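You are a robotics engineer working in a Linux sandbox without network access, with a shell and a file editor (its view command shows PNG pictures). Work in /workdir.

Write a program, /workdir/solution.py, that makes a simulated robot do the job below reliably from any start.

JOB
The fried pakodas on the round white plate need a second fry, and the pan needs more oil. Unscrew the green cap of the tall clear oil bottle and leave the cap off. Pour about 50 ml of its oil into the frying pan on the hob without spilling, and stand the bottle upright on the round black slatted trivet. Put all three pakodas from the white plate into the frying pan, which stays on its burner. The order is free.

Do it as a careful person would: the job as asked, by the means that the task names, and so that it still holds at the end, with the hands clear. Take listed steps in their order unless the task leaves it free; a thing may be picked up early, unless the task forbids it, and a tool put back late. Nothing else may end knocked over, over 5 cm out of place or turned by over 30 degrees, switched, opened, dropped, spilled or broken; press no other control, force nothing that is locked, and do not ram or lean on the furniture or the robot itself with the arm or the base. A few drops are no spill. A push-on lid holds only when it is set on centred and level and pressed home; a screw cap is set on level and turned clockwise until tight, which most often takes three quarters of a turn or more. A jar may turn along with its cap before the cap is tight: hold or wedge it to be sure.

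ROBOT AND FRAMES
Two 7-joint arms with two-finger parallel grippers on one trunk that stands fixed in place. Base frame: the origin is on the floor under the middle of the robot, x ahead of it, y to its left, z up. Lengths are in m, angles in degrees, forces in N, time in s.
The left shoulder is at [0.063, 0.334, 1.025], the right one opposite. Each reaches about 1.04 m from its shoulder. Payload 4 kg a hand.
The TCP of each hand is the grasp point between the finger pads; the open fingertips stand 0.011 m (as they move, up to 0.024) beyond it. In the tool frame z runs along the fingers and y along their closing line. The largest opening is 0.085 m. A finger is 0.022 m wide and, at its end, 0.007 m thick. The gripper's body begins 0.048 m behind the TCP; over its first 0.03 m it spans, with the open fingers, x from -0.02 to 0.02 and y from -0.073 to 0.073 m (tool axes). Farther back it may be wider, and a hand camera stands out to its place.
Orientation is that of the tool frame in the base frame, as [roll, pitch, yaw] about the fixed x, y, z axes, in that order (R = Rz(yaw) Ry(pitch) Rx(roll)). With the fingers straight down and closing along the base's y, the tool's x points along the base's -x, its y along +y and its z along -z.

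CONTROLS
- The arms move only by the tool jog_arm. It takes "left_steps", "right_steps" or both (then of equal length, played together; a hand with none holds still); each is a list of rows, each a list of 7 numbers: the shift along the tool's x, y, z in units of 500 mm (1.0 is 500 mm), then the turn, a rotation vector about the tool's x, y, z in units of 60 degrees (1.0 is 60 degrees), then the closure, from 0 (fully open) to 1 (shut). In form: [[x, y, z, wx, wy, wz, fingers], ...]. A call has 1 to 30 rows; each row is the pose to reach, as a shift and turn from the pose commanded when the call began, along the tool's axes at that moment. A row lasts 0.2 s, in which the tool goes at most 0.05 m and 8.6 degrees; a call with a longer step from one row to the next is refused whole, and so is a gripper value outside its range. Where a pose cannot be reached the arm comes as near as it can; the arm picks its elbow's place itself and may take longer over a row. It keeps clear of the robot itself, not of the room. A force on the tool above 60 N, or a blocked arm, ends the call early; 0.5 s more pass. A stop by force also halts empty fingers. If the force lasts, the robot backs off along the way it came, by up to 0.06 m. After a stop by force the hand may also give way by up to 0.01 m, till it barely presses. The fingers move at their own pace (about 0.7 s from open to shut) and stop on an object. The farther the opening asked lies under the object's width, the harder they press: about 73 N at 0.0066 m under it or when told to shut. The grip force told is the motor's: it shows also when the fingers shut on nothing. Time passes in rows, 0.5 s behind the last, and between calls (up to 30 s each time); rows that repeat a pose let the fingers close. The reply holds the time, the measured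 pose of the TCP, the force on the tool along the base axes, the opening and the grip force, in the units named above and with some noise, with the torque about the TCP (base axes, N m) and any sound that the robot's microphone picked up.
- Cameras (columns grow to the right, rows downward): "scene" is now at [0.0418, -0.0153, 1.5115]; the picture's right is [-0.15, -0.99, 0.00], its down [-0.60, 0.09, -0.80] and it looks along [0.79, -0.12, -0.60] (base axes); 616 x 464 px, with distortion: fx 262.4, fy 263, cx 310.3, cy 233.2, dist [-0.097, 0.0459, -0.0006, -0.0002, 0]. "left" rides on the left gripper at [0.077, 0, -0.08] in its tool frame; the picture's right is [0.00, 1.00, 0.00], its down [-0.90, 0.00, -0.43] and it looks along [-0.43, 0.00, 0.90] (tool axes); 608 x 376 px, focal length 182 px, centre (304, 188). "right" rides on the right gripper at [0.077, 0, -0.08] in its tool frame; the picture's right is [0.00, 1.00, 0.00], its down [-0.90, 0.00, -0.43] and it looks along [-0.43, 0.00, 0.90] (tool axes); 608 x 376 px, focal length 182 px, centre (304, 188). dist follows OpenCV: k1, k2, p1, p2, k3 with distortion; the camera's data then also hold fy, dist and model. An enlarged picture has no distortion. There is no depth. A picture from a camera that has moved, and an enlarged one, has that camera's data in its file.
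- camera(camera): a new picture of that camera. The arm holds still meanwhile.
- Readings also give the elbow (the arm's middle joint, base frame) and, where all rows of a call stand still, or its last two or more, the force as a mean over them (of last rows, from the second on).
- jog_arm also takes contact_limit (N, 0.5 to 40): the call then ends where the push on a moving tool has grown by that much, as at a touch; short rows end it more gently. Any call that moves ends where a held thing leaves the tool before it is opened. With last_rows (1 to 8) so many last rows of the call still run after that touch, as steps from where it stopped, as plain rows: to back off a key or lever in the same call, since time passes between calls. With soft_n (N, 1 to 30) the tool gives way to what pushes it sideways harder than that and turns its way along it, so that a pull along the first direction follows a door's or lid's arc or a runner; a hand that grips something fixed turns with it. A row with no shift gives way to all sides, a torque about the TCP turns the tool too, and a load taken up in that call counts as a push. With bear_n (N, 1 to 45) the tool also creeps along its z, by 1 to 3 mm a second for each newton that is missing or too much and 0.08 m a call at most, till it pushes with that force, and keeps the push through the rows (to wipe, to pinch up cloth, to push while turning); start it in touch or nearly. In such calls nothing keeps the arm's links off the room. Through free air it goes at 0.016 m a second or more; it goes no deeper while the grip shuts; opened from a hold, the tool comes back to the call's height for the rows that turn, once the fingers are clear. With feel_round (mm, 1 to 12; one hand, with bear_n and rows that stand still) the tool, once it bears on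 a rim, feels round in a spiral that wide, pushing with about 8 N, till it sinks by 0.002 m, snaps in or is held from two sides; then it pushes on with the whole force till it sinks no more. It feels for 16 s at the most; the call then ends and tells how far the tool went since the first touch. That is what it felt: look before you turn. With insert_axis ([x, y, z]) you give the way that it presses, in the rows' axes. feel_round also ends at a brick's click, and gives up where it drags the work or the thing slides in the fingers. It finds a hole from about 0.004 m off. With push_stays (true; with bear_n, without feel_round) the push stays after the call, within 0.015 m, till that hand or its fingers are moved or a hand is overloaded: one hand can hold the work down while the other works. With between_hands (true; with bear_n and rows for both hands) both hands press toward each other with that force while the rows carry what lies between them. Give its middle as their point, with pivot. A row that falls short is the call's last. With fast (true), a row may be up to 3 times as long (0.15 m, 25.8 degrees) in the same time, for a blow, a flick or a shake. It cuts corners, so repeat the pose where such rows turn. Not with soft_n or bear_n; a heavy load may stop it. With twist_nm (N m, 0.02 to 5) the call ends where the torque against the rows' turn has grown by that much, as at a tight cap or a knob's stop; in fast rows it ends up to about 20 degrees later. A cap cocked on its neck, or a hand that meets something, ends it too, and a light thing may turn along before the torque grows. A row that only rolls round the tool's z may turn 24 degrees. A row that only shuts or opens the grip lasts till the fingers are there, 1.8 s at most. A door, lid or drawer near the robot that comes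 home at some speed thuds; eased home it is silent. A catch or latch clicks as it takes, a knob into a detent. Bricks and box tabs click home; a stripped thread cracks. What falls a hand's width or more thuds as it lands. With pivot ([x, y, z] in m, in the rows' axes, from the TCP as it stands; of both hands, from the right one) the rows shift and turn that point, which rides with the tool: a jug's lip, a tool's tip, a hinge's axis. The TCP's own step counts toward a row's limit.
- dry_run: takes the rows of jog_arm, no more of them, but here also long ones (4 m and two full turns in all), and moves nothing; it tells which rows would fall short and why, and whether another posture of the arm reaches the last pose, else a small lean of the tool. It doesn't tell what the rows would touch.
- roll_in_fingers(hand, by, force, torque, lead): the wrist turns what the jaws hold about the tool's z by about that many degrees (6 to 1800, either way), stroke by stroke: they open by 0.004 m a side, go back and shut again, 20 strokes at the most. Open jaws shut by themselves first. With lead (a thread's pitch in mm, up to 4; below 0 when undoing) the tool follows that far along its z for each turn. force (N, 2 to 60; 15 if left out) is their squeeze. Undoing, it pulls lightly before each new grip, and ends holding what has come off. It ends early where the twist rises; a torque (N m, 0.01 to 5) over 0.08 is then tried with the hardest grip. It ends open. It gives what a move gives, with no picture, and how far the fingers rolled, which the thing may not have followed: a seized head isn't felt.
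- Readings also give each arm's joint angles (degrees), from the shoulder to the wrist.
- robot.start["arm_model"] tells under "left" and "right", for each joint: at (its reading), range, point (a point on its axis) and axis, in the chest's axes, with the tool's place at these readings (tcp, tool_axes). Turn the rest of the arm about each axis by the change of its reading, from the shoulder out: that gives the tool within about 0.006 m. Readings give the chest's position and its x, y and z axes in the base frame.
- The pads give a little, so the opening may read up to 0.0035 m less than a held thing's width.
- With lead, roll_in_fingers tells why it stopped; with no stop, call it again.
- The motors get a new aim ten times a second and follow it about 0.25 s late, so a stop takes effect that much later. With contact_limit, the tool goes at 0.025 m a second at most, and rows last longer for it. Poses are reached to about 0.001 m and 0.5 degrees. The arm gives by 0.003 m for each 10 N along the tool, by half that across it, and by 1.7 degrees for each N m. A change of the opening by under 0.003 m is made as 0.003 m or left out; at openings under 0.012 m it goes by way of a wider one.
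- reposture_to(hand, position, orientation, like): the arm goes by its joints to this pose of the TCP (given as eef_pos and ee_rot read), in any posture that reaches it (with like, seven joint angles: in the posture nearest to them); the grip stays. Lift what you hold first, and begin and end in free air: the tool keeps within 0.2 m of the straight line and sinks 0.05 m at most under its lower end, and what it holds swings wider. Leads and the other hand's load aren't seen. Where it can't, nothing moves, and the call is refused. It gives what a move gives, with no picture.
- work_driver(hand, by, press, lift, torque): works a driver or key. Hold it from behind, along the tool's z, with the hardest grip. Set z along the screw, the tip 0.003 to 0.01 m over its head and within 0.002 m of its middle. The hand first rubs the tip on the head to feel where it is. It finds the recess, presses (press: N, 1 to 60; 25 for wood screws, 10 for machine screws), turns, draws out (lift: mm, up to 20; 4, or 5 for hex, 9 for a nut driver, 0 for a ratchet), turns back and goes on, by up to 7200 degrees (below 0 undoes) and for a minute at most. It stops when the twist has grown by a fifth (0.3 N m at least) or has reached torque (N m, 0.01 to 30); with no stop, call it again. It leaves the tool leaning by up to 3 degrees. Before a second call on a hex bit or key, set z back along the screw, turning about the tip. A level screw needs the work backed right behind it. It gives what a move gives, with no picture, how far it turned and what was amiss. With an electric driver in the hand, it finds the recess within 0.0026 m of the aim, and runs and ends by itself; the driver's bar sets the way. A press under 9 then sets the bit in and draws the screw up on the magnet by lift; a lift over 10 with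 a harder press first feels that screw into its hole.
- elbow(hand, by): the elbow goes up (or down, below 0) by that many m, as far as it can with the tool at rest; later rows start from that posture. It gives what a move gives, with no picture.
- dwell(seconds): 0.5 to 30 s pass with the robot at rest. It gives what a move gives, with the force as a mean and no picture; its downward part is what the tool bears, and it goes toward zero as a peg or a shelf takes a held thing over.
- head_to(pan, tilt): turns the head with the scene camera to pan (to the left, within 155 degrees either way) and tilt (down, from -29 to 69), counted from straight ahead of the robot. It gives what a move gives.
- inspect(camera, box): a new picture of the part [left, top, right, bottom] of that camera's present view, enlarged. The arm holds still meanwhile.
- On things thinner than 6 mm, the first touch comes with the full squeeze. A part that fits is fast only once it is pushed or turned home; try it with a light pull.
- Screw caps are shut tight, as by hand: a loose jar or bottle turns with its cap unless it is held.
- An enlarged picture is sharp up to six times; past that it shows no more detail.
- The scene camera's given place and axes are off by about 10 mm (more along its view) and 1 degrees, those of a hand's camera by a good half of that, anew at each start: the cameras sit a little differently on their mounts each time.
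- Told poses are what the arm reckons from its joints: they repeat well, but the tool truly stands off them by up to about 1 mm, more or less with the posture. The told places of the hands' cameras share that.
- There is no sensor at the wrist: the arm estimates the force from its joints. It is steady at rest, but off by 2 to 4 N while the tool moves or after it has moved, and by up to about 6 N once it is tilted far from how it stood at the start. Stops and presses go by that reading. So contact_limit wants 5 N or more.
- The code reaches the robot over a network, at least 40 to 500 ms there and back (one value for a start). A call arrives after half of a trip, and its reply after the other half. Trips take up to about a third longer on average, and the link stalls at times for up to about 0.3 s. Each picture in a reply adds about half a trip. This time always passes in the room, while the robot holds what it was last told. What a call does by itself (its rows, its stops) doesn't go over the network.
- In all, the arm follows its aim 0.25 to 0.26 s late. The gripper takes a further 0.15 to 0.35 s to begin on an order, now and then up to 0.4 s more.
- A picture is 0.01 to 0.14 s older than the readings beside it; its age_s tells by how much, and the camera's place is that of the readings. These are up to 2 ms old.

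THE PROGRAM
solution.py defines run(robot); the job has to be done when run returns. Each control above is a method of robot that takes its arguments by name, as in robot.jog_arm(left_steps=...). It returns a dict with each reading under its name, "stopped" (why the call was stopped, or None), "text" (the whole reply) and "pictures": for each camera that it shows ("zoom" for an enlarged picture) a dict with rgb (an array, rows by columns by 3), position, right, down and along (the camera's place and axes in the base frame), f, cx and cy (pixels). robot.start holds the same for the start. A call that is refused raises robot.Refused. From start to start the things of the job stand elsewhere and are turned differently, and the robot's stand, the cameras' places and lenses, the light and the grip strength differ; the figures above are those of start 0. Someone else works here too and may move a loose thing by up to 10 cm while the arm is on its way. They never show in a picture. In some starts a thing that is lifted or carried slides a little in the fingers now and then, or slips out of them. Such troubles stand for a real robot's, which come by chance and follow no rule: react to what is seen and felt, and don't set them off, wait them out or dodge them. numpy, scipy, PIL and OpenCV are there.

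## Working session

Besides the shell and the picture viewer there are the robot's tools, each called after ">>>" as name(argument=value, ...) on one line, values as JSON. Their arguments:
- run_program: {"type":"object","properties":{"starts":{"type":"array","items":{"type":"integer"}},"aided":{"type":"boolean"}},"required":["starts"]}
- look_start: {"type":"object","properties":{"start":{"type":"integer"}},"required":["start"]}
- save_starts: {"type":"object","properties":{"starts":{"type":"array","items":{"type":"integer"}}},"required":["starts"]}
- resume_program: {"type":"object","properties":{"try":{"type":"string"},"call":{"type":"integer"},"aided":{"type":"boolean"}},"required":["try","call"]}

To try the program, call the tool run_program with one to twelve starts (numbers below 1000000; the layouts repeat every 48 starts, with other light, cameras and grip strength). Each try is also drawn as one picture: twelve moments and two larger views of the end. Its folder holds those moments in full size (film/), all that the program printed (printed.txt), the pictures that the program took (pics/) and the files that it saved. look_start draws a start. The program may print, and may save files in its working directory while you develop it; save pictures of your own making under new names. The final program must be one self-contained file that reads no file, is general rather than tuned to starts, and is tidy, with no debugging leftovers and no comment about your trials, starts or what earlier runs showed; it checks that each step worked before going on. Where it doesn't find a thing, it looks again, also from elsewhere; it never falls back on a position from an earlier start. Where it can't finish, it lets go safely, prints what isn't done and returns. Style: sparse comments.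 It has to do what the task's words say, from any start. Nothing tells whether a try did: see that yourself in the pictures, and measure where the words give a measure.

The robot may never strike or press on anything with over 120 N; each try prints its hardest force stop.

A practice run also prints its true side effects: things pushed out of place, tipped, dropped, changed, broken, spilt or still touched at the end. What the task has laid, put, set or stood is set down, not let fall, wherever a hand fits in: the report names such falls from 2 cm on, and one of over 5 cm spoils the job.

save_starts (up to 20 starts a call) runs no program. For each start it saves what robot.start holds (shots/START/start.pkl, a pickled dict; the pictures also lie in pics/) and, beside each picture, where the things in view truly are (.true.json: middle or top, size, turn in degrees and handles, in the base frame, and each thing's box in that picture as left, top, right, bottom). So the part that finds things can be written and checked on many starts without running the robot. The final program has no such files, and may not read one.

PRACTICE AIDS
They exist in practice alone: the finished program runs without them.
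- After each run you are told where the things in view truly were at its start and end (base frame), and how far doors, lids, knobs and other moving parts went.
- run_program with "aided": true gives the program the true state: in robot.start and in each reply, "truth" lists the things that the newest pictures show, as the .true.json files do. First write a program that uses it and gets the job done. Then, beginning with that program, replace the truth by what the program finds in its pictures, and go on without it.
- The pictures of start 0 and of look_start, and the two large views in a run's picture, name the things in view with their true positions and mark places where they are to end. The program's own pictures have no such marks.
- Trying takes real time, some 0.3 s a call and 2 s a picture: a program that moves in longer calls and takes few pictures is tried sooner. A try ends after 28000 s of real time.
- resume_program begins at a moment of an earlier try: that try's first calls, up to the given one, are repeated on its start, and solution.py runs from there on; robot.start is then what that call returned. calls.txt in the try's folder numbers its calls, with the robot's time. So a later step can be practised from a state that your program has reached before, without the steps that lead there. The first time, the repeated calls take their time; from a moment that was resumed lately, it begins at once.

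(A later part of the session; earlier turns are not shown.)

>>> run_program(starts=[1,15,24,3,18,33,10,36,43], aided=true)

```text
start 1: the program ran to its end; ended at 333 s after 260 calls; force stops 0; side effects: none; picture: runs/020_start1/film.png
truly, at the start (base frame, m): sunflower oil bottle middle [0.449, -0.299, 1.006], turned 147.0 degrees; frying pan middle [0.804, -0.126, 0.948], turned -114.0 degrees; trivet top [0.471, -0.018, 0.888], turned -108.0 degrees; pakoda middle [0.485, 0.27, 0.889], turned -90.0 degrees; pakoda middle [0.485, 0.19, 0.888], turned -90.0 degrees; pakoda middle [0.55, 0.23, 0.889], turned -90.0 degrees; lid middle [0.449, -0.299, 1.137], turned 147.0 degrees; side plate middle [0.51, 0.23, 0.88], turned -90.0 degrees; trivet middle [0.471, -0.018, 0.879], turned -108.0 degrees
truly, at the end (base frame, m): sunflower oil bottle middle [0.449, -0.299, 1.006], turned 147.0 degrees; frying pan middle [0.804, -0.126, 0.948], turned -114.0 degrees; trivet top [0.471, -0.018, 0.888], turned -108.0 degrees; pakoda middle [0.485, 0.27, 0.889], turned -90.0 degrees; pakoda middle [0.485, 0.19, 0.888], turned -90.0 degrees; pakoda middle [0.55, 0.23, 0.889], turned -90.0 degrees; lid middle [0.449, -0.299, 1.137], turned 147.0 degrees; front left knob middle [0.688, -0.35, 0.904], turned to 160.0 degrees (shut 0.0, open 160.0); back left knob middle [0.688, -0.428, 0.904], turned to 0.0 degrees (shut 0.0, open 160.0); trivet middle [0.471, -0.018, 0.879], turned -108.0 degrees; middle knob middle [0.688, -0.506, 0.904], turned to 0.0 degrees (shut 0.0, open 160.0); side plate middle [0.51, 0.23, 0.88], turned -90.0 degrees; back right knob middle [0.688, -0.584, 0.904], turned to 0.0 degrees (shut 0.0, open 160.0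)
truly, parts that move: back left knob turns from 0 (shut) to 160 (open) degrees: 0 at the start, 0 to 0 on the way, 0 at the end; front left knob turns from 0 (shut) to 160 (open) degrees: 160 at the start, 160 to 160 on the way, 160 at the end; middle knob turns from 0 (shut) to 160 (open) degrees: 0 at the start, 0 to 0 on the way, 0 at the end; back right knob turns from 0 (shut) to 160 (open) degrees: 0 at the start, 0 to 0 on the way, 0 at the end

start 15: the program ran to its end; ended at 333 s after 208 calls; force stops 0; side effects: none; picture: runs/020_start15/film.png
truly, at the start (base frame, m): sunflower oil bottle middle [0.435, -0.448, 1.006], turned -157.0 degrees; frying pan middle [0.754, -0.126, 0.948], turned -114.0 degrees; trivet top [0.438, -0.259, 0.888], turned -110.0 degrees; pakoda middle [0.435, 0.27, 0.889], turned -90.0 degrees; pakoda middle [0.435, 0.19, 0.888], turned -90.0 degrees; pakoda middle [0.5, 0.23, 0.889], turned -90.0 degrees; lid middle [0.435, -0.448, 1.137], turned -156.0 degrees; trivet middle [0.438, -0.259, 0.879], turned -110.0 degrees; side plate middle [0.46, 0.23, 0.88], turned -90.0 degrees
truly, at the end (base frame, m): sunflower oil bottle middle [0.435, -0.448, 1.006], turned -157.0 degrees; frying pan middle [0.754, -0.126, 0.948], turned -114.0 degrees; trivet top [0.438, -0.259, 0.888], turned -110.0 degrees; pakoda middle [0.435, 0.27, 0.889], turned -90.0 degrees; pakoda middle [0.435, 0.19, 0.888], turned -90.0 degrees; pakoda middle [0.5, 0.23, 0.889], turned -90.0 degrees; lid middle [0.435, -0.448, 1.137], turned -157.0 degrees; back left knob middle [0.638, -0.428, 0.904], turned to 0.0 degrees (shut 0.0, open 160.0); middle knob middle [0.638, -0.506, 0.904], turned to 0.0 degrees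 (shut 0.0, open 160.0); trivet middle [0.438, -0.259, 0.879], turned -110.0 degrees; front left knob middle [0.638, -0.35, 0.904], turned to 160.0 degrees (shut 0.0, open 160.0); back right knob middle [0.638, -0.584, 0.904], turned to 0.0 degrees (shut 0.0, open 160.0); front right knob middle [0.638, -0.662, 0.904], turned to 0.0 degrees (shut 0.0, open 160.0); side plate middle [0.46, 0.23, 0.88], turned -90.0 degrees; small burner cap middle [0.783, -0.558, 0.906], turned -90.0 degrees; small burner crown middle [0.783, -0.558, 0.895], turned -90.0 degrees
truly, parts that move: back left knob turns from 0 (shut) to 160 (open) degrees: 0 at the start, 0 to 0 on the way, 0 at the end; front left knob turns from 0 (shut) to 160 (open) degrees: 160 at the start, 160 to 160 on the way, 160 at the end; middle knob turns from 0 (shut) to 160 (open) degrees: 0 at the start, 0 to 0 on the way, 0 at the end; back right knob turns from 0 (shut) to 160 (open) degrees: 0 at the start, 0 to 0 on the way, 0 at the end; front right knob turns from 0 (shut) to 160 (open) degrees: 0 at the start, 0 to 0 on the way, 0 at the end

start 24: the program ran to its end; ended at 333 s after 250 calls; force stops 0; side effects: none; picture: runs/020_start24/film.png
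truly, at the start (base frame, m): sunflower oil bottle middle [0.456, -0.384, 1.006], turned 51.0 degrees; frying pan middle [0.854, -0.126, 0.948], turned -114.0 degrees; trivet top [0.6, -0.029, 0.888], turned 37.0 degrees; pakoda middle [0.535, 0.27, 0.889], turned -90.0 degrees; pakoda middle [0.535, 0.19, 0.888], turned -90.0 degrees; pakoda middle [0.6, 0.23, 0.889], turned -90.0 degrees; lid middle [0.456, -0.384, 1.137], turned 51.0 degrees; side plate middle [0.56, 0.23, 0.88], turned -90.0 degrees
truly, at the end (base frame, m): sunflower oil bottle middle [0.456, -0.384, 1.006], turned 52.0 degrees; frying pan middle [0.854, -0.126, 0.948], turned -114.0 degrees; trivet top [0.6, -0.029, 0.888], turned 37.0 degrees; pakoda middle [0.535, 0.27, 0.889], turned -90.0 degrees; pakoda middle [0.535, 0.19, 0.888], turned -90.0 degrees; pakoda middle [0.6, 0.23, 0.889], turned -90.0 degrees; lid middle [0.456, -0.384, 1.137], turned 52.0 degrees; front left knob middle [0.738, -0.35, 0.904], turned to 160.0 degrees (shut 0.0, open 160.0); back left knob middle [0.738, -0.428, 0.904], turned to 0.0 degrees (shut 0.0, open 160.0); middle knob middle [0.738, -0.506, 0.904], turned to 0.0 degrees (shut 0.0, open 160.0); back right knob middle [0.738, -0.584, 0.904], turned to 0.0 degrees (shut 0.0, open 160.0); side plate middle [0.56, 0.23, 0.88], turned -90.0 degrees
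truly, parts that move: front left knob turns from 0 (shut) to 160 (open) degrees: 160 at the start, 160 to 160 on the way, 160 at the end; back left knob turns from 0 (shut) to 160 (open) degrees: 0 at the start, 0 to 0 on the way, 0 at the end; middle knob turns from 0 (shut) to 160 (open) degrees: 0 at the start, 0 to 0 on the way, 0 at the end; back right knob turns from 0 (shut) to 160 (open) degrees: 0 at the start, 0 to 0 on the way, 0 at the end

start 3: the program ran to its end; ended at 335 s after 245 calls; force stops 0; side effects: none; picture: runs/020_start3/film.png
truly, at the start (base frame, m): sunflower oil bottle middle [0.415, -0.327, 1.006], turned -111.0 degrees; frying pan middle [0.804, -0.126, 0.948], turned -114.0 degrees; trivet top [0.547, -0.062, 0.888], turned -119.0 degrees; pakoda middle [0.485, 0.27, 0.889], turned -90.0 degrees; pakoda middle [0.485, 0.19, 0.888], turned -90.0 degrees; pakoda middle [0.55, 0.23, 0.889], turned -90.0 degrees; lid middle [0.415, -0.327, 1.137], turned -111.0 degrees; side plate middle [0.51, 0.23, 0.88], turned -90.0 degrees; trivet middle [0.547, -0.062, 0.879], turned -119.0 degrees
truly, at the end (base frame, m): sunflower oil bottle middle [0.415, -0.327, 1.006], turned -111.0 degrees; frying pan middle [0.804, -0.126, 0.948], turned -114.0 degrees; trivet top [0.547, -0.062, 0.888], turned -119.0 degrees; pakoda middle [0.485, 0.27, 0.889], turned -90.0 degrees; pakoda middle [0.485, 0.19, 0.888], turned -90.0 degrees; pakoda middle [0.55, 0.23, 0.889], turned -90.0 degrees; lid middle [0.415, -0.327, 1.137], turned -111.0 degrees; side plate middle [0.51, 0.23, 0.88], turned -90.0 degrees; trivet middle [0.547, -0.062, 0.879], turned -119.0 degrees

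start 18: the program ran to its end; ended at 313 s after 181 calls; force stops 0; side effects: none; picture: runs/020_start18/film.png
truly, at the start (base frame, m): sunflower oil bottle middle [0.525, -0.524, 1.006], turned 152.0 degrees; frying pan middle [0.804, -0.176, 0.948], turned -114.0 degrees; trivet top [0.511, -0.071, 0.888], turned 34.0 degrees; pakoda middle [0.485, 0.22, 0.889], turned -90.0 degrees; pakoda middle [0.485, 0.14, 0.888], turned -90.0 degrees; pakoda middle [0.55, 0.18, 0.889], turned -90.0 degrees; lid middle [0.525, -0.524, 1.137], turned 152.0 degrees; side plate middle [0.51, 0.18, 0.88], turned -90.0 degrees; trivet middle [0.511, -0.071, 0.879], turned 34.0 degrees
truly, at the end (base frame, m): sunflower oil bottle middle [0.525, -0.524, 1.006], turned 152.0 degrees; frying pan middle [0.804, -0.176, 0.948], turned -114.0 degrees; trivet top [0.511, -0.071, 0.888], turned 34.0 degrees; pakoda middle [0.811, -0.082, 0.933], turned -22.0 degrees; pakoda middle [0.868, -0.082, 0.932], turned -18.0 degrees; pakoda middle [0.847, -0.135, 0.933], turned -31.0 degrees; lid middle [0.525, -0.524, 1.137], turned 152.0 degrees; trivet middle [0.511, -0.071, 0.879], turned 34.0 degrees; side plate middle [0.508, 0.179, 0.88], turned -90.0 degrees; large burner crown middle [0.826, -0.087, 0.895], turned -90.0 degrees; batter bowl middle [0.78, 0.355, 0.911], turned -90.0 degrees; left pan support middle [0.957, -0.086, 0.903], turned -90.0 degrees; front left knob middle [0.688, -0.4, 0.904], turned to 160.0 degrees (shut 0.0, open 160.0); back left knob middle [0.688, -0.478, 0.904], turned to 0.0 degrees (shut 0.0, open 160.0); middle knob middle [0.688, -0.556, 0.904], turned to 0.0 degrees (shut 0.0, open 160.0)
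truly, parts that move: front left knob turns from 0 (shut) to 160 (open) degrees: 160 at the start, 160 to 160 on the way, 160 at the end; back left knob turns from 0 (shut) to 160 (open) degrees: 0 at the start, 0 to 0 on the way, 0 at the end; middle knob turns from 0 (shut) to 160 (open) degrees: 0 at the start, 0 to 0 on the way, 0 at the end; top drawer slides from 0 (shut) to 475 (open) mm: 0 at the start, 0 to 0 on the way, 0 at the end; left hob cupboard door turns from 0 (shut) to 108 (open) degrees: 0 at the start, 0 to 0 on the way, 0 at the end

start 33: the program ran to its end; ended at 465 s after 243 calls; force stops 0; side effects: pakoda broken; pakoda broken; picture: runs/020_start33/film.png
truly, at the start (base frame, m): sunflower oil bottle middle [0.355, -0.407, 1.006], turned 57.0 degrees; frying pan middle [0.754, -0.076, 0.948], turned -114.0 degrees; trivet top [0.476, -0.221, 0.888], turned 21.0 degrees; pakoda middle [0.435, 0.32, 0.889], turned -90.0 degrees; pakoda middle [0.435, 0.24, 0.888], turned -90.0 degrees; pakoda middle [0.5, 0.28, 0.889], turned -90.0 degrees; lid middle [0.355, -0.407, 1.137], turned 57.0 degrees; trivet middle [0.476, -0.221, 0.879], turned 21.0 degrees; side plate middle [0.46, 0.28, 0.88], turned -90.0 degrees
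truly, at the end (base frame, m): sunflower oil bottle middle [0.355, -0.407, 1.006], turned 57.0 degrees; frying pan middle [0.754, -0.076, 0.948], turned -114.0 degrees; trivet top [0.476, -0.221, 0.888], turned 21.0 degrees; pakoda middle [0.759, 0.016, 0.932], turned -21.0 degrees; pakoda middle [0.819, 0.019, 0.932], turned -18.0 degrees; pakoda middle [0.787, -0.034, 0.932], turned -29.0 degrees; lid middle [0.355, -0.407, 1.137], turned 57.0 degrees; side plate middle [0.457, 0.28, 0.88], turned -90.0 degrees; batter bowl middle [0.73, 0.455, 0.911], turned -90.0 degrees; middle knob middle [0.638, -0.456, 0.904], turned to 0.0 degrees (shut 0.0, open 160.0); back left knob middle [0.638, -0.378, 0.904], turned to 0.0 degrees (shut 0.0, open 160.0); trivet middle [0.476, -0.221, 0.879], turned 21.0 degrees; back right knob middle [0.638, -0.534, 0.904], turned to 0.0 degrees (shut 0.0, open 160.0); front left knob middle [0.638, -0.3, 0.904], turned to 160.0 degrees (shut 0.0, open 160.0); front right knob middle [0.638, -0.612, 0.904], turned to 0.0 degrees (shut 0.0, open 160.0); large burner crown middle [0.776, 0.013, 0.895], turned -90.0 degrees
truly, parts that move: middle knob turns from 0 (shut) to 160 (open) degrees: 0 at the start, 0 to 0 on the way, 0 at the end; back left knob turns from 0 (shut) to 160 (open) degrees: 0 at the start, 0 to 0 on the way, 0 at the end; back right knob turns from 0 (shut) to 160 (open) degrees: 0 at the start, 0 to 0 on the way, 0 at the end; front left knob turns from 0 (shut) to 160 (open) degrees: 160 at the start, 160 to 160 on the way, 160 at the end; front right knob turns from 0 (shut) to 160 (open) degrees: 0 at the start, 0 to 0 on the way, 0 at the end; top drawer slides from 0 (shut) to 475 (open) mm: 0 at the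 start, 0 to 0 on the way, 0 at the end; left hob cupboard door turns from 0 (shut) to 108 (open) degrees: 0 at the start, 0 to 0 on the way, 0 at the end

start 10: the program ran to its end; ended at 325 s after 163 calls; force stops 0; side effects: none; picture: runs/020_start10/film.png
truly, at the start (base frame, m): sunflower oil bottle middle [0.416, -0.265, 1.006], turned -13.0 degrees; frying pan middle [0.804, -0.076, 0.948], turned -114.0 degrees; trivet top [0.543, -0.018, 0.888], turned -27.0 degrees; pakoda middle [0.485, 0.32, 0.889], turned -90.0 degrees; pakoda middle [0.485, 0.24, 0.888], turned -90.0 degrees; pakoda middle [0.55, 0.28, 0.889], turned -90.0 degrees; lid middle [0.416, -0.265, 1.137], turned -13.0 degrees; side plate middle [0.51, 0.28, 0.88], turned -90.0 degrees; trivet middle [0.543, -0.018, 0.879], turned -27.0 degrees
truly, at the end (base frame, m): sunflower oil bottle middle [0.416, -0.265, 1.006], turned -13.0 degrees; frying pan middle [0.804, -0.076, 0.948], turned -114.0 degrees; trivet top [0.543, -0.018, 0.888], turned -27.0 degrees; pakoda middle [0.812, 0.009, 0.933], turned 151.0 degrees; pakoda middle [0.866, 0.022, 0.932], turned -15.0 degrees; pakoda middle [0.844, -0.034, 0.932], turned -26.0 degrees; side plate middle [0.508, 0.279, 0.88], turned -91.0 degrees; lid middle [0.416, -0.265, 1.137], turned -13.0 degrees; trivet middle [0.543, -0.018, 0.879], turned -27.0 degrees; batter bowl middle [0.78, 0.455, 0.911], turned -90.0 degrees; middle knob middle [0.688, -0.456, 0.904], turned to 0.0 degrees (shut 0.0, open 160.0); back left knob middle [0.688, -0.378, 0.904], turned to 0.0 degrees (shut 0.0, open 160.0); back right knob middle [0.688, -0.534, 0.904], turned to 0.0 degrees (shut 0.0, open 160.0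); front left knob middle [0.688, -0.3, 0.904], turned to 160.0 degrees (shut 0.0, open 160.0); large burner crown middle [0.826, 0.013, 0.895], turned -90.0 degrees
truly, parts that move: middle knob turns from 0 (shut) to 160 (open) degrees: 0 at the start, 0 to 0 on the way, 0 at the end; back left knob turns from 0 (shut) to 160 (open) degrees: 0 at the start, 0 to 0 on the way, 0 at the end; back right knob turns from 0 (shut) to 160 (open) degrees: 0 at the start, 0 to 0 on the way, 0 at the end; front left knob turns from 0 (shut) to 160 (open) degrees: 160 at the start, 160 to 160 on the way, 160 at the end; front right knob turns from 0 (shut) to 160 (open) degrees: 0 at the start, 0 to 0 on the way, 0 at the end; top drawer slides from 0 (shut) to 475 (open) mm: 0 at the start, 0 to 0 on the way, 0 at the end; left hob cupboard door turns from 0 (shut) to 108 (open) degrees: 0 at the start, 0 to 0 on the way, 0 at the end

start 36: the program ran to its end; ended at 486 s after 240 calls; force stops 0; side effects: pakoda broken; picture: runs/020_start36/film.png
truly, at the start (base frame, m): sunflower oil bottle middle [0.564, -0.453, 1.006], turned -72.0 degrees; frying pan middle [0.854, -0.176, 0.948], turned -114.0 degrees; trivet top [0.581, -0.123, 0.888], turned -113.0 degrees; pakoda middle [0.535, 0.22, 0.889], turned -90.0 degrees; pakoda middle [0.535, 0.14, 0.888], turned -90.0 degrees; pakoda middle [0.6, 0.18, 0.889], turned -90.0 degrees; lid middle [0.564, -0.453, 1.137], turned -72.0 degrees; side plate middle [0.56, 0.18, 0.88], turned -90.0 degrees
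truly, at the end (base frame, m): sunflower oil bottle middle [0.564, -0.453, 1.006], turned -72.0 degrees; frying pan middle [0.854, -0.175, 0.948], turned -113.0 degrees; trivet top [0.581, -0.123, 0.888], turned -113.0 degrees; pakoda middle [0.859, -0.084, 0.932], turned -19.0 degrees; pakoda middle [0.918, -0.081, 0.932], turned -13.0 degrees; pakoda middle [0.9, -0.134, 0.933], turned -23.0 degrees; lid middle [0.564, -0.453, 1.137], turned -72.0 degrees; side plate middle [0.557, 0.18, 0.88], turned -91.0 degrees; trivet middle [0.581, -0.123, 0.879], turned -113.0 degrees; large burner crown middle [0.876, -0.087, 0.895], turned -90.0 degrees; batter bowl middle [0.83, 0.355, 0.911], turned -90.0 degrees; left pan support middle [1.007, -0.086, 0.903], turned -90.0 degrees
truly, parts that move: front left knob turns from 0 (shut) to 160 (open) degrees: 160 at the start, 160 to 160 on the way, 160 at the end; back left knob turns from 0 (shut) to 160 (open) degrees: 0 at the start, 0 to 0 on the way, 0 at the end; middle knob turns from 0 (shut) to 160 (open) degrees: 0 at the start, 0 to 0 on the way, 0 at the end; top drawer slides from 0 (shut) to 475 (open) mm: 0 at the start, 0 to 0 on the way, 0 at the end; left hob cupboard door turns from 0 (shut) to 108 (open) degrees: 0 at the start, 0 to 0 on the way, 0 at the end

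start 43: the program ran to its end; ended at 338 s after 177 calls; force stops 0; side effects: none; picture: runs/020_start43/film.png
truly, at the start (base frame, m): sunflower oil bottle middle [0.507, -0.346, 1.006], turned 48.0 degrees; frying pan middle [0.854, -0.076, 0.948], turned -114.0 degrees; trivet top [0.54, -0.05, 0.888], turned 175.0 degrees; pakoda middle [0.535, 0.32, 0.889], turned -90.0 degrees; pakoda middle [0.535, 0.24, 0.888], turned -90.0 degrees; pakoda middle [0.6, 0.28, 0.889], turned -90.0 degrees; lid middle [0.507, -0.346, 1.137], turned 48.0 degrees; trivet middle [0.54, -0.05, 0.879], turned 175.0 degrees
truly, at the end (base frame, m): sunflower oil bottle middle [0.507, -0.346, 1.006], turned 48.0 degrees; frying pan middle [0.854, -0.076, 0.948], turned -114.0 degrees; trivet top [0.54, -0.05, 0.888], turned 175.0 degrees; pakoda middle [0.851, 0.015, 0.933], turned -16.0 degrees; pakoda middle [0.915, 0.022, 0.932], turned -14.0 degrees; pakoda middle [0.903, -0.035, 0.932], turned -21.0 degrees; lid middle [0.507, -0.346, 1.137], turned 48.0 degrees; side plate middle [0.56, 0.28, 0.88], turned -90.0 degrees; batter bowl middle [0.83, 0.455, 0.911], turned -90.0 degrees; trivet middle [0.54, -0.05, 0.879], turned 175.0 degrees; large burner crown middle [0.876, 0.013, 0.895], turned -90.0 degrees
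truly, parts that move: back left knob turns from 0 (shut) to 160 (open) degrees: 0 at the start, 0 to 0 on the way, 0 at the end; front left knob turns from 0 (shut) to 160 (open) degrees: 160 at the start, 160 to 160 on the way, 160 at the end; middle knob turns from 0 (shut) to 160 (open) degrees: 0 at the start, 0 to 0 on the way, 0 at the end; back right knob turns from 0 (shut) to 160 (open) degrees: 0 at the start, 0 to 0 on the way, 0 at the end; top drawer slides from 0 (shut) to 475 (open) mm: 0 at the start, 0 to 0 on the way, 0 at the end; left hob cupboard door turns from 0 (shut) to 108 (open) degrees: 0 at the start, 0 to 0 on the way, 0 at the end
```

```bash
cd /workdir; ls; ls dev runs | head -150; wc -l dev/*.py
```

```text
__pycache__
crop.py
dev
mont.py
pics
runs
shots
solution.py
start0
tab.py
dev:
a_geo.py
b_see.py
c_arm.py
d_job.py
data.py
dev_head.py
e10.py
e11.py
e9.py
griplog.sh
lib.py
mk.sh
mock.py
old
t5.py
t6.py
t7.py
t8.py
t9.py

runs:
002_start1
005_start8
006_start8
007_start8
008_start8
009_start8
010_start8
011_start8
012_start1
013_start14
013_start2
013_start24
013_start30
014_start30
015_start30
016_start30
017_start1
017_start18
017_start2
017_start24
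017_start26
017_start3
017_start33
017_start40
017_start45
017_start47
017_start5
017_start8
018_start1
018_start10
018_start15
018_start18
018_start21
018_start24
018_start3
018_start33
018_start36
018_start43
018_start5
018_start6
019_start1
019_start10
019_start15
019_start18
019_start24
019_start33
019_start36
019_start43
020_start1
020_start10
020_start15
020_start18
020_start24
020_start3
020_start33
020_start36
020_start43
  126 dev/a_geo.py
  292 dev/b_see.py
  152 dev/c_arm.py
  469 dev/d_job.py
   19 dev/data.py
    6 dev/dev_head.py
   19 dev/e10.py
   44 dev/e11.py
   24 dev/e9.py
    7 dev/lib.py
  145 dev/mock.py
   17 dev/t5.py
    6 dev/t6.py
    9 dev/t7.py
   35 dev/t8.py
    6 dev/t9.py
 1376 total
```

```bash
cd /workdir/runs; for d in 020_start1 020_start15 020_start24; do echo == $d; grep -E '^CAP' $d/log.txt | cut -c1-150 | head -60; done; echo; grep -E '^AIR' 020_start3/log.txt | cut -c1-150 | head -60
```

```text
== 020_start1
== 020_start15
== 020_start24
```

```bash
cd /workdir/runs; ls 020_start1 020_start3; head -c 3000 020_start1/log.txt; echo; cat ../dev/e11.py; cat ../dev/dev_head.py
```

```text
020_start1:
calls.txt
film
film.png
log.txt
pics
printed.txt
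solution.py

020_start3:
calls.txt
film
film.png
log.txt
pics
printed.txt
solution.py
[8 19.8] CAP 35.5 47.0 1 3 [1.6, 36.4, 6.1] [36.4, 6.4] [36.4, 5.4]
[12 24.6] CAP 36.3 47.0 0 1 [1.2, 36.4, 1.3] [36.4, 1.5] [36.4, 1.4]
[16 30.0] CAP 35.4 42.0 0 4 [1.8, 36.4, 4.4] [36.4, 4.8] [36.4, 4.7]
[20 34.8] CAP 38.800000000000004 47.0 0 1 [1.1, 39.3, 0.0] [39.3, 0.0] [39.3, 0.1]
[24 39.2] CAP 37.1 42.0 0 1 [1.1, 37.2, 0.0] [37.2, 0.0] [37.2, 0.1]
[28 44.1] CAP 38.0 47.0 0 1 [1.4, 38.5, 0.0] [38.5, 0.0] [38.5, 0.0]
[32 48.6] CAP 39.199999999999996 42.0 0 1 [1.3, 39.3, 0.1] [39.3, 0.0] [39.3, 0.0]
[36 53.6] CAP 38.0 42.0 0 4 [1.8, 38.5, 0.1] [38.5, 0.0] [38.5, 0.1]
[40 59.0] CAP 36.5 47.0 1 5 [2.0, 36.4, 0.8] [36.4, 1.0] [36.4, 0.9]
[44 64.4] CAP 36.4 42.0 0 4 [1.7, 36.4, 0.5] [36.4, 0.4] [36.4, 0.4]
[48 69.4] CAP 37.5 42.0 1 2 [1.3, 37.7, 0.1] [37.7, 0.1] [37.7, 0.1]
[52 73.9] CAP 38.699999999999996 42.0 1 2 [1.0, 38.5, 0.1] [38.5, 0.0] [38.5, 0.1]
[56 79.1] CAP 37.900000000000006 47.0 0 3 [1.6, 38.5, 0.1] [38.5, 0.1] [38.5, 0.0]
[60 84.1] CAP 38.5 42.0 1 6 [1.8, 38.5, 0.1] [38.5, 0.0] [38.5, 0.0]
[64 89.3] CAP 38.1 42.0 1 6 [2.0, 38.5, 0.1] [38.5, 0.0] [38.5, 0.0]
[68 93.7] CAP 36.2 42.0 0 1 [1.2, 36.4, 0.2] [36.4, 0.3] [36.4, 0.2]
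[72 98.3] CAP 37.0 42.0 0 1 [1.2, 37.7, 0.1] [37.7, 0.1] [37.7, 0.2]
[76 103.3] CAP 38.199999999999996 42.0 1 2 [1.3, 38.5, 0.0] [38.5, 0.1] [38.5, 0.0]
[80 108.3] CAP 38.3 47.0 1 3 [1.5, 38.5, 0.0] [38.5, 0.0] [38.5, 0.1]
[84 113.3] CAP 37.199999999999996 42.0 0 4 [1.7, 37.7, 0.1] [37.7, 0.1] [37.7, 0.1]
[88 118.2] CAP 36.6 47.0 0 1 [1.2, 36.4, 0.0] [36.4, 0.0] [36.4, 0.1]
[92 123.6] CAP 37.3 47.0 1 4 [1.8, 37.7, 0.0] [37.7, 0.2] [37.7, 0.0]
[96 128.4] CAP 36.0 47.0 0 1 [1.2, 36.4, 0.0] [36.4, 0.1] [36.4, 0.1]
[100 133.0] CAP 36.7 42.0 0 1 [1.1, 36.4, 0.1] [36.4, 0.0] [36.4, 0.1]
[104 138.2] CAP 37.400000000000006 42.0 1 3 [1.5, 37.7, 0.1] [37.7, 0.0] [37.7, 0.0]
[108 143.4] CAP 35.2 47.0 0 1 [1.5, 36.4, 4.3] [36.4, 4.4] [36.4, 4.4]
[112 149.1] CAP 38.800000000000004 47.0 1 5 [1.9, 39.3, 0.1] [39.3, 0.0] [39.3, 0.1]
[116 153.9] CAP 35.5 42.0 1 3 [1.6, 36.4, 5.5] [36.4, 6.0] [36.4, 5.2]
[120 158.9] CAP 38.9 42.0 0 4 [1.4, 39.3, 0.0] [39.3, 0.1] [39.3, 0.1]
[124 163.1] CAP 36.4 42.0 0 1 [1.0, 36.4, 1.4] [36.4, 1.5] [36.4, 1.3]
[128 168.3] CAP 37.5 47.0 0 4 [1.5, 37.7, 0.0] [37.7, 0.1] [37.7, 0.1]
[132 173.4] CAP 38.6 42.0 0 2 [1.4, 38.5, 0.2] [38.5, 0.2] [38.5, 0.1]
[136 178.6] CAP 37.699999999999996 47.0 0 3 [1.5, 37.7, 0.1] [37.7, 0.0] [37.7, 0.0]
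[140 183.4] CAP 38.6 42.0 1 4 [1.3, 38.5, 0.1] [38.5, 0.2] [38.5, 0.1]
[144 188.1] CAP 38.3 42.0 0 4 [1.4, 38.5, 0.0] [38.5, 0.0] [38.5, 0.1]
[148 192.9] CAP 37.400000000000006 42.0 0 1 [1.6, 37.7, 0.0] [37.7, 0.0] [37.7, 0.0]
[152 198.1] CAP 37.400000000000006 47.0 0 3 [1.6, 37.7, 0.1] [37.7, 0.0] [37.7, 0.1]
[156 203.1] CAP 38.9 47.0 1 2 [1.3, 39.5, 0.0] [39.5, 0.0] [39.5, 0.0]
[160 208.7] CAP 38.9 47.0 1 5 [1.9, 39.5, 0.1] [39.5, 0.0] [39.5, 0.1]
[164 213.9] CAP 39.1 47.0 0 3 [1.5, 39.5, 0.0] [39.5, 0.1] [39.5, 0.0]
[168 218.9] CAP 35.3 47.0 0 2 [1.3, 36.4, 4.9] 


def order(arm, w, rows, moving):
    arm.asked = w
    t = arm.link.now['t']
    steps = [[0.0, 0.0, (0.0015 if moving and i % 2 == 0 else 0.0) * (-1 if order.k % 2 else 1), 0, 0, 0, float(1 - w / OPEN)] for i in range(rows)]
    order.k += bool(moving and rows % 2)
    r = arm.link.call('jog_arm', **{arm.hand + '_steps': steps})
    return [round(r['t'] - t, 1), round(arm.width * 1000, 1), arm.squeeze] + (['STOP'] if r['stopped'] else [])
order.k = 0

def rest(arm):
    r = arm.link.call('dwell', seconds=0.5)
    return [round(arm.width * 1000, 1), arm.squeeze]

def run(robot):
    job = Job(robot); _JOB.append(job)
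    rng = np.random.default_rng(list(__import__('os').urandom(4)))
    b = job.link.truth['sunflower oil bottle'][0]['centre']
    near = lambda L: any(apart(b, p + (0,)) < 0.004 for p in L)
    if near([(0.449, -0.299), (0.435, -0.448), (0.456, -0.384), (0.346, -0.367)]):
        arm = job.right
        arm.go(RIGHT_POST, tool_axes(arm.yaw_to(RIGHT_POST), 90))
        R = tool_axes(arm.yaw_to(np.array(b)), 90)
        arm.move(at_height(b, CAP_GRIP + 0.04), R); arm.settle(at_height(b, CAP_GRIP + 0.04), R)
        arm.feel_to(at_height(b, CAP_GRIP), R); arm.settle(at_height(b, CAP_GRIP), R)
        arm.grip(0.035)
        while job.link.now['t'] < 330:
            wide = float(rng.choice([0.042, 0.047]))
            order(arm, wide, 3, False)
            w = round(float(rng.uniform(0.0352, 0.0392)), 4); moving = int(rng.random() < 0.4); rows = int(rng.choice([1, 1, 2, 3, 4] if not moving else [2, 3, 4, 5, 6]))
            log('CAP', w * 1000, wide * 1000, moving, rows, order(arm, w, rows, moving), rest(arm), rest(arm))
    elif near([(0.415, -0.327), (0.647, -0.511)]):
        arm = job.right
        while job.link.now['t'] < 330:
            order(arm, 0.05, 1, False); base = order(arm, 0.04, 3, False)
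            d = float(rng.choice([-0.5, -1, -1.4, -1.7, -2.2, -2.8, -3.2, -3.6, -5, -7, 1, 2, 2.8, 3.2])); moving = int(rng.random() < 0.4); rows = int(rng.choice([1, 1, 2, 3] if not moving else [2, 3, 4, 5]))
            log('AIR', d, base[1], moving, rows, order(arm, 0.04 + d / 1000, rows, moving), rest(arm), rest(arm))
    else:
        job.survey()
        try:
            job.move_pakodas()
        except Unfinished as e:
            log(e)
_LOG = open('log.txt', 'w')  #DEV
_JOB = []  #DEV
def log(*a):  #DEV
    np.set_printoptions(precision=3, suppress=True, linewidth=200)  #DEV
    l = _JOB[0].link if _JOB else None  #DEV
    print('[%s %s]' % (getattr(l, 'count', 0), l.now['t']) if l else '', *a, file=_LOG, flush=True)  #DEV
```

```bash
cd /workdir/dev; cat a_geo.py c_arm.py
```

```text
"""Put three pakodas in the pan, uncap the oil bottle, pour 50 ml and stand the bottle on the trivet.

The left hand moves the pakodas and holds the bottle; the right hand works the cap and watches.
"""
from itertools import product

import cv2
import numpy as np
from scipy.optimize import least_squares, minimize
from scipy.spatial.transform import Rotation as Rot

UP = np.array([0.0, 0.0, 1.0])
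OPEN = 0.085

# Heights and sizes (m)
COUNTER = 0.87
GRATE = COUNTER + 0.046
BOTTLE_HEIGHT, BOTTLE_HALF, MOUTH_RADIUS, LABEL_TOP = 0.273, 0.0395, 0.0135, 0.136
CAP_TOP, CAP_HEIGHT, CAP_RADIUS = 0.276, 0.018, 0.0183
TRIVET_TOP, TRIVET_RADIUS, SLAT_PITCH = COUNTER + 0.018, 0.09, 0.0205
PLATE_RIM, PLATE_FLOOR, PLATE_RADIUS = COUNTER + 0.02, COUNTER + 0.006, 0.1
PAN_RIM, PAN_FLOOR, PAN_RADIUS = COUNTER + 0.091, COUNTER + 0.05, 0.101
PAKODA_HALF = 0.0125

# Where to search: x from, x to, y from, y to
WORKTOP = (0.2, 0.8, -0.8, 0.55)
HOB = (0.6, 1.1, -0.4, 0.3)


class Unfinished(Exception):
    pass


# ---------------------------------------------------------------- geometry

def unit(v):
    v = np.asarray(v, float)
    return v / np.linalg.norm(v, axis=-1, keepdims=True)


def turn(axis, deg):
    x, y, z = axis / np.linalg.norm(axis)
    k = np.array([[0, -z, y], [z, 0, -x], [-y, x, 0]])
    a = np.radians(deg)
    return np.eye(3) + np.sin(a) * k + (1 - np.cos(a)) * k @ k


def heading(deg):
    return np.array([np.cos(np.radians(deg)), np.sin(np.radians(deg)), 0.0])


def bearing(v):
    return np.degrees(np.arctan2(v[1], v[0]))


def wrap(deg, period=360):
    return (deg + period / 2) % period - period / 2


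def at_height(p, z):
    return np.array([p[0], p[1], z])


def apart(a, b):
    return np.linalg.norm((np.asarray(a) - b)[..., :2], axis=-1)


def around(p, half):
    return p[0] - half, p[0] + half, p[1] - half, p[1] + half


def tool_axes(yaw, pitch, roll=0.0):
    """Fingers toward yaw and pitch degrees below level; at roll 0 the camera is on the upper side."""
    z = heading(yaw) * np.cos(np.radians(pitch)) - UP * np.sin(np.radians(pitch))
    y = heading(yaw - 90)
    return np.column_stack([np.cross(y, z), y, z]) @ turn(UP, roll)


def fingertip(width):
    """How far the fingertips stand beyond the TCP at this opening."""
    return np.sqrt(0.057 ** 2 - (width / 2 - 0.005) ** 2) - 0.033


class Chain:
    def __init__(self, model, chest, chest_axes):
        axes = np.array(chest_axes, float).T
        self.at = np.array(model['at'], float)
        low, high = np.array(model['range'], float).T
        self.low, self.high = low + [6, 6, 6, 22, 6, 4, 6], high - [6, 6, 6, 5, 6, 4, 6]
        self.point = np.array(model['point']) @ axes.T + chest
        self.axis = np.array(model['axis']) @ axes.T
        self.tcp = axes @ model['tcp'] + chest
        self.axes = axes @ np.array(model['tool_axes']).T
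        self.shoulder = self.point[1]

    def forward(self, q):
        R, t, points, axes = np.eye(3), np.zeros(3), [], []
        for p, a, change in zip(self.point, self.axis, q - self.at):
            points.append(R @ p + t)
            axes.append(R @ a)
            step = turn(a, change)
            t = t + R @ (p - step @ p)
            R = R @ step
        return R @ self.tcp + t, R @ self.axes, np.array(points), np.array(axes)

    def posture(self, pos, R):
        """Joint angles for this pose with the elbow up and a margin to every limit, or None."""
        wrist = pos - R[:, 2] * np.linalg.norm(self.tcp - self.point[5]) - self.shoulder
        if not 0.25 < np.linalg.norm(wrist) < 0.73:
            return None
        steep = R[2, 2] < -0.5
        q = np.array([bearing(wrist) * self.axis[0, 2], 30, 0, 90, 0, 70 if steep else -60, 0])
        for i in range(70):
            p, Q, points, axes = self.forward(q)
            miss = np.r_[pos - p, 0.3 * Rot.from_matrix(R @ Q.T).as_rotvec()]
            if i > 20 and np.linalg.norm(miss) < 5e-4:
                return q
            J = np.vstack([np.cross(axes, p - points).T, 0.3 * axes.T])
            inverse = J.T @ np.linalg.inv(J @ J.T + 1e-4 * np.eye(6))
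            step = np.degrees(inverse @ miss)
            if i < 20:
                step -= 0.4 * q[2] * (np.eye(7) - inverse @ J)[:, 2]
            q = np.clip(q + step / max(1, np.abs(step).max() / 20), self.low, self.high)
        return None


# ---------------------------------------------------------------- the robot

class Link:
    def __init__(self, robot):
        self.robot = robot
        self.now = robot.start
        self.truth = {}  #DEV
        self.note_truth(robot.start)  #DEV

    def note_truth(self, reply):  #DEV
        for name in {t['name'] for t in reply.get('truth') or []}:  #DEV
            self.truth[name] = [t for t in reply['truth'] if t['name'] == name and 'centre' in t] or self.truth.get(name)  #DEV

    def call(self, name, **args):
        reply = getattr(self.robot, name)(**args)
        if 'left_eef_pos' in reply:
            self.now = reply
        self.count = getattr(self, 'count', 0) + 1  #DEV
        self.note_truth(reply)  #DEV
        odd = {k: v for k, v in reply.items() if not k.startswith(('left_', 'right_', 'chest', 'head', 'left joints', 'right joints', 'stopped', 'taken', 'enlarged')) and k not in ('t', 'text', 'pictures', 'truth') and 'times' not in k}  #DEV
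        if odd or reply.get('stopped'): log('   !', name, str(reply.get('stopped'))[:150], odd)  #DEV
        return reply

    def picture(self, camera):
        return self.call('camera', camera=camera)['pictures'][camera]


class Arm:
    def __init__(self, link, hand):
        start = link.robot.start
        self.link, self.hand = link, hand
        self.chain = Chain(start['arm_model'][hand], np.array(start['chest position']), start['chest axes'])
        self.asked = OPEN
        self.mount = np.zeros(6)

    def reading(self, name):
        return self.link.now[f'{self.hand}_{name}']

    @property
    def pos(self):
        return np.array(self.reading('eef_pos'))

    @property
    def axes(self):
        return Rot.from_euler('xyz', self.reading('ee_rot'), degrees=True).as_matrix()

    @property
    def width(self):
        return self.reading('grip_width')

    @property
    def squeeze(self):
        return self.reading('gripper_force')

    def yaw_to(self, p):
        return bearing(p - self.chain.shoulder)

    def reaches(self, pos, R):
        return self.chain.posture(pos, R) is not None

    def go(self, pos, R):
        """Through free air to this pose, with the elbow up."""
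        like = self.chain.posture(pos, R)
        if like is None:
            raise Unfinished(f'the {self.hand} hand cannot reach {np.round(pos, 2)}')
        yaw = bearing(R[:, 0]) if abs(R[2, 0]) < 0.9999 else bearing(R[:, 1]) - 90
        rest = turn(UP, -yaw) @ R
        angles = np.degrees([np.arctan2(-rest[1, 2], rest[1, 1]), np.arctan2(-rest[2, 0], rest[0, 0])]).tolist() + [float(yaw)]
        try:
            self.link.call('reposture_to', hand=self.hand, position=pos.tolist(), orientation=angles, like=like.tolist())
        except self.link.robot.Refused as why:
            log('   ! refused', why, pos, like)  #DEV
            self.move(pos, R)
        if np.linalg.norm(self.pos - pos) > 0.02:
            raise Unfinished(f'the {self.hand} hand did not get to {np.round(pos, 2)}')

    def play(self, poses, **options):
        """Run through the poses, one a row. False if the call was stopped."""
        for i in range(0, len(poses), 30):
            p0, R0 = self.pos, self.axes
            rows = [(R0.T @ (p - p0) / 0.5).tolist() + (Rot.from_matrix(R0.T @ R).as_rotvec(degrees=True) / 60).tolist()
                    + [float(1 - self.asked / OPEN)] for p, R in poses[i:i + 30]]
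            if self.link.call('jog_arm', **{self.hand + '_steps': rows}, **options)['stopped']:
                return False
        return True

    def move(self, pos=None, R=None, step=0.03, angle=6.0, **options):
        """In a straight line, by at most step metres and angle degrees a row."""
        p0, R0 = self.pos, self.axes
        shift = np.zeros(3) if pos is None else pos - p0
        swing = np.zeros(3) if R is None else Rot.from_matrix(R0.T @ R).as_rotvec()
        n = int(np.ceil(max(np.linalg.norm(shift) / step, np.degrees(np.linalg.norm(swing)) / angle, 1)))
        shares = np.arange(1, n + 1) / n
        if n > 2 and 'contact_limit' not in options:
            shares = np.cumsum([0.35, 0.65] + [1] * (n - 2) + [0.65, 0.35]) / n
        return self.play([(p0 + s * shift, R0 @ Rot.from_rotvec(s * swing).as_matrix()) for s in shares], **options)

    def settle(self, pos, R):
        for _ in range(2):
            if np.linalg.norm(self.pos - pos) > 0.0008 or Rot.from_matrix(self.axes.T @ R).magnitude() > 0.008:
                self.move(pos, R, step=0.01, angle=3)

    def feel_to(self, pos, R=None, step=0.005, limit=7):
        """Slowly toward pos. False if something is in the way."""
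        return self.move(pos, R, step=step, contact_limit=limit) or np.linalg.norm(self.pos - pos) < 0.002

    def set_down(self, z):
        """Lower what is held till it stands, which is expected with the TCP at z. False if it meets nothing."""
        for _ in range(3):
            before = self.pos[2]
            if self.move(at_height(self.pos, z - 0.012), step=0.002, contact_limit=7):
                return False
            if self.pos[2] < z + 0.002 or before - self.pos[2] < 0.002:
                break
        return True

    def grip(self, width):
        self.asked = min(width, OPEN)
        self.link.call('jog_arm', **{self.hand + '_steps': [[0.0] * 6 + [float(1 - self.asked / OPEN)]] * 4})

    def unwind(self):
        """Roll the wrist back to the middle of its range."""
        sense = np.sign(self.chain.axis[6] @ self.chain.axes[:, 2])
        self.move(self.pos, self.axes @ turn(UP, -sense * np.clip(self.reading('joint angles')[6], -170, 170)), angle=8.4)

    def look(self):
        return remounted(self.link.picture(self.hand), self.mount)

    def zoom(self, pic, point, half):
        """A new, enlarged picture of what lies within half metres of this point in pic."""
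        h, w = pic['rgb'].shape[:2]
        dy = float(np.clip(half * pic['f'] / max((point - pic['position']) @ pic['along'], 0.05), h / 12, h / 2))
        dx = dy * w / h
        u, v = np.clip(project(pic, point), [dx, dy], [w - dx, h - dy])
        reply = self.link.call('inspect', camera=self.hand, box=[int(u - dx), int(v - dy), int(u + dx), int(v + dy)])
        return remounted(reply['pictures']['zoom'], self.mount)

    def calibrate(self, place, toward):
        """Look down from this place with the hand turned several ways; returns the pictures."""
        yaw = self.yaw_to(place)
        side = np.sign(self.chain.at[6]) * -np.sign(self.chain.axis[6, 2])
        poses = [(place, tool_axes(yaw, 90, side * roll)) for roll in (135, 70, 0, -70)]
        poses.append((place + 0.13 * heading(toward), tool_axes(toward, 58)))
        pics = []
        for pos, R in poses:
            self.go(pos, R)
            pics.append(self.link.picture(self.hand))
        self.mount = mount_error(pics)
        log(self.hand, 'mount', self.mount * 1000)  #DEV
        return [remounted(p, self.mount) for p in pics]
```

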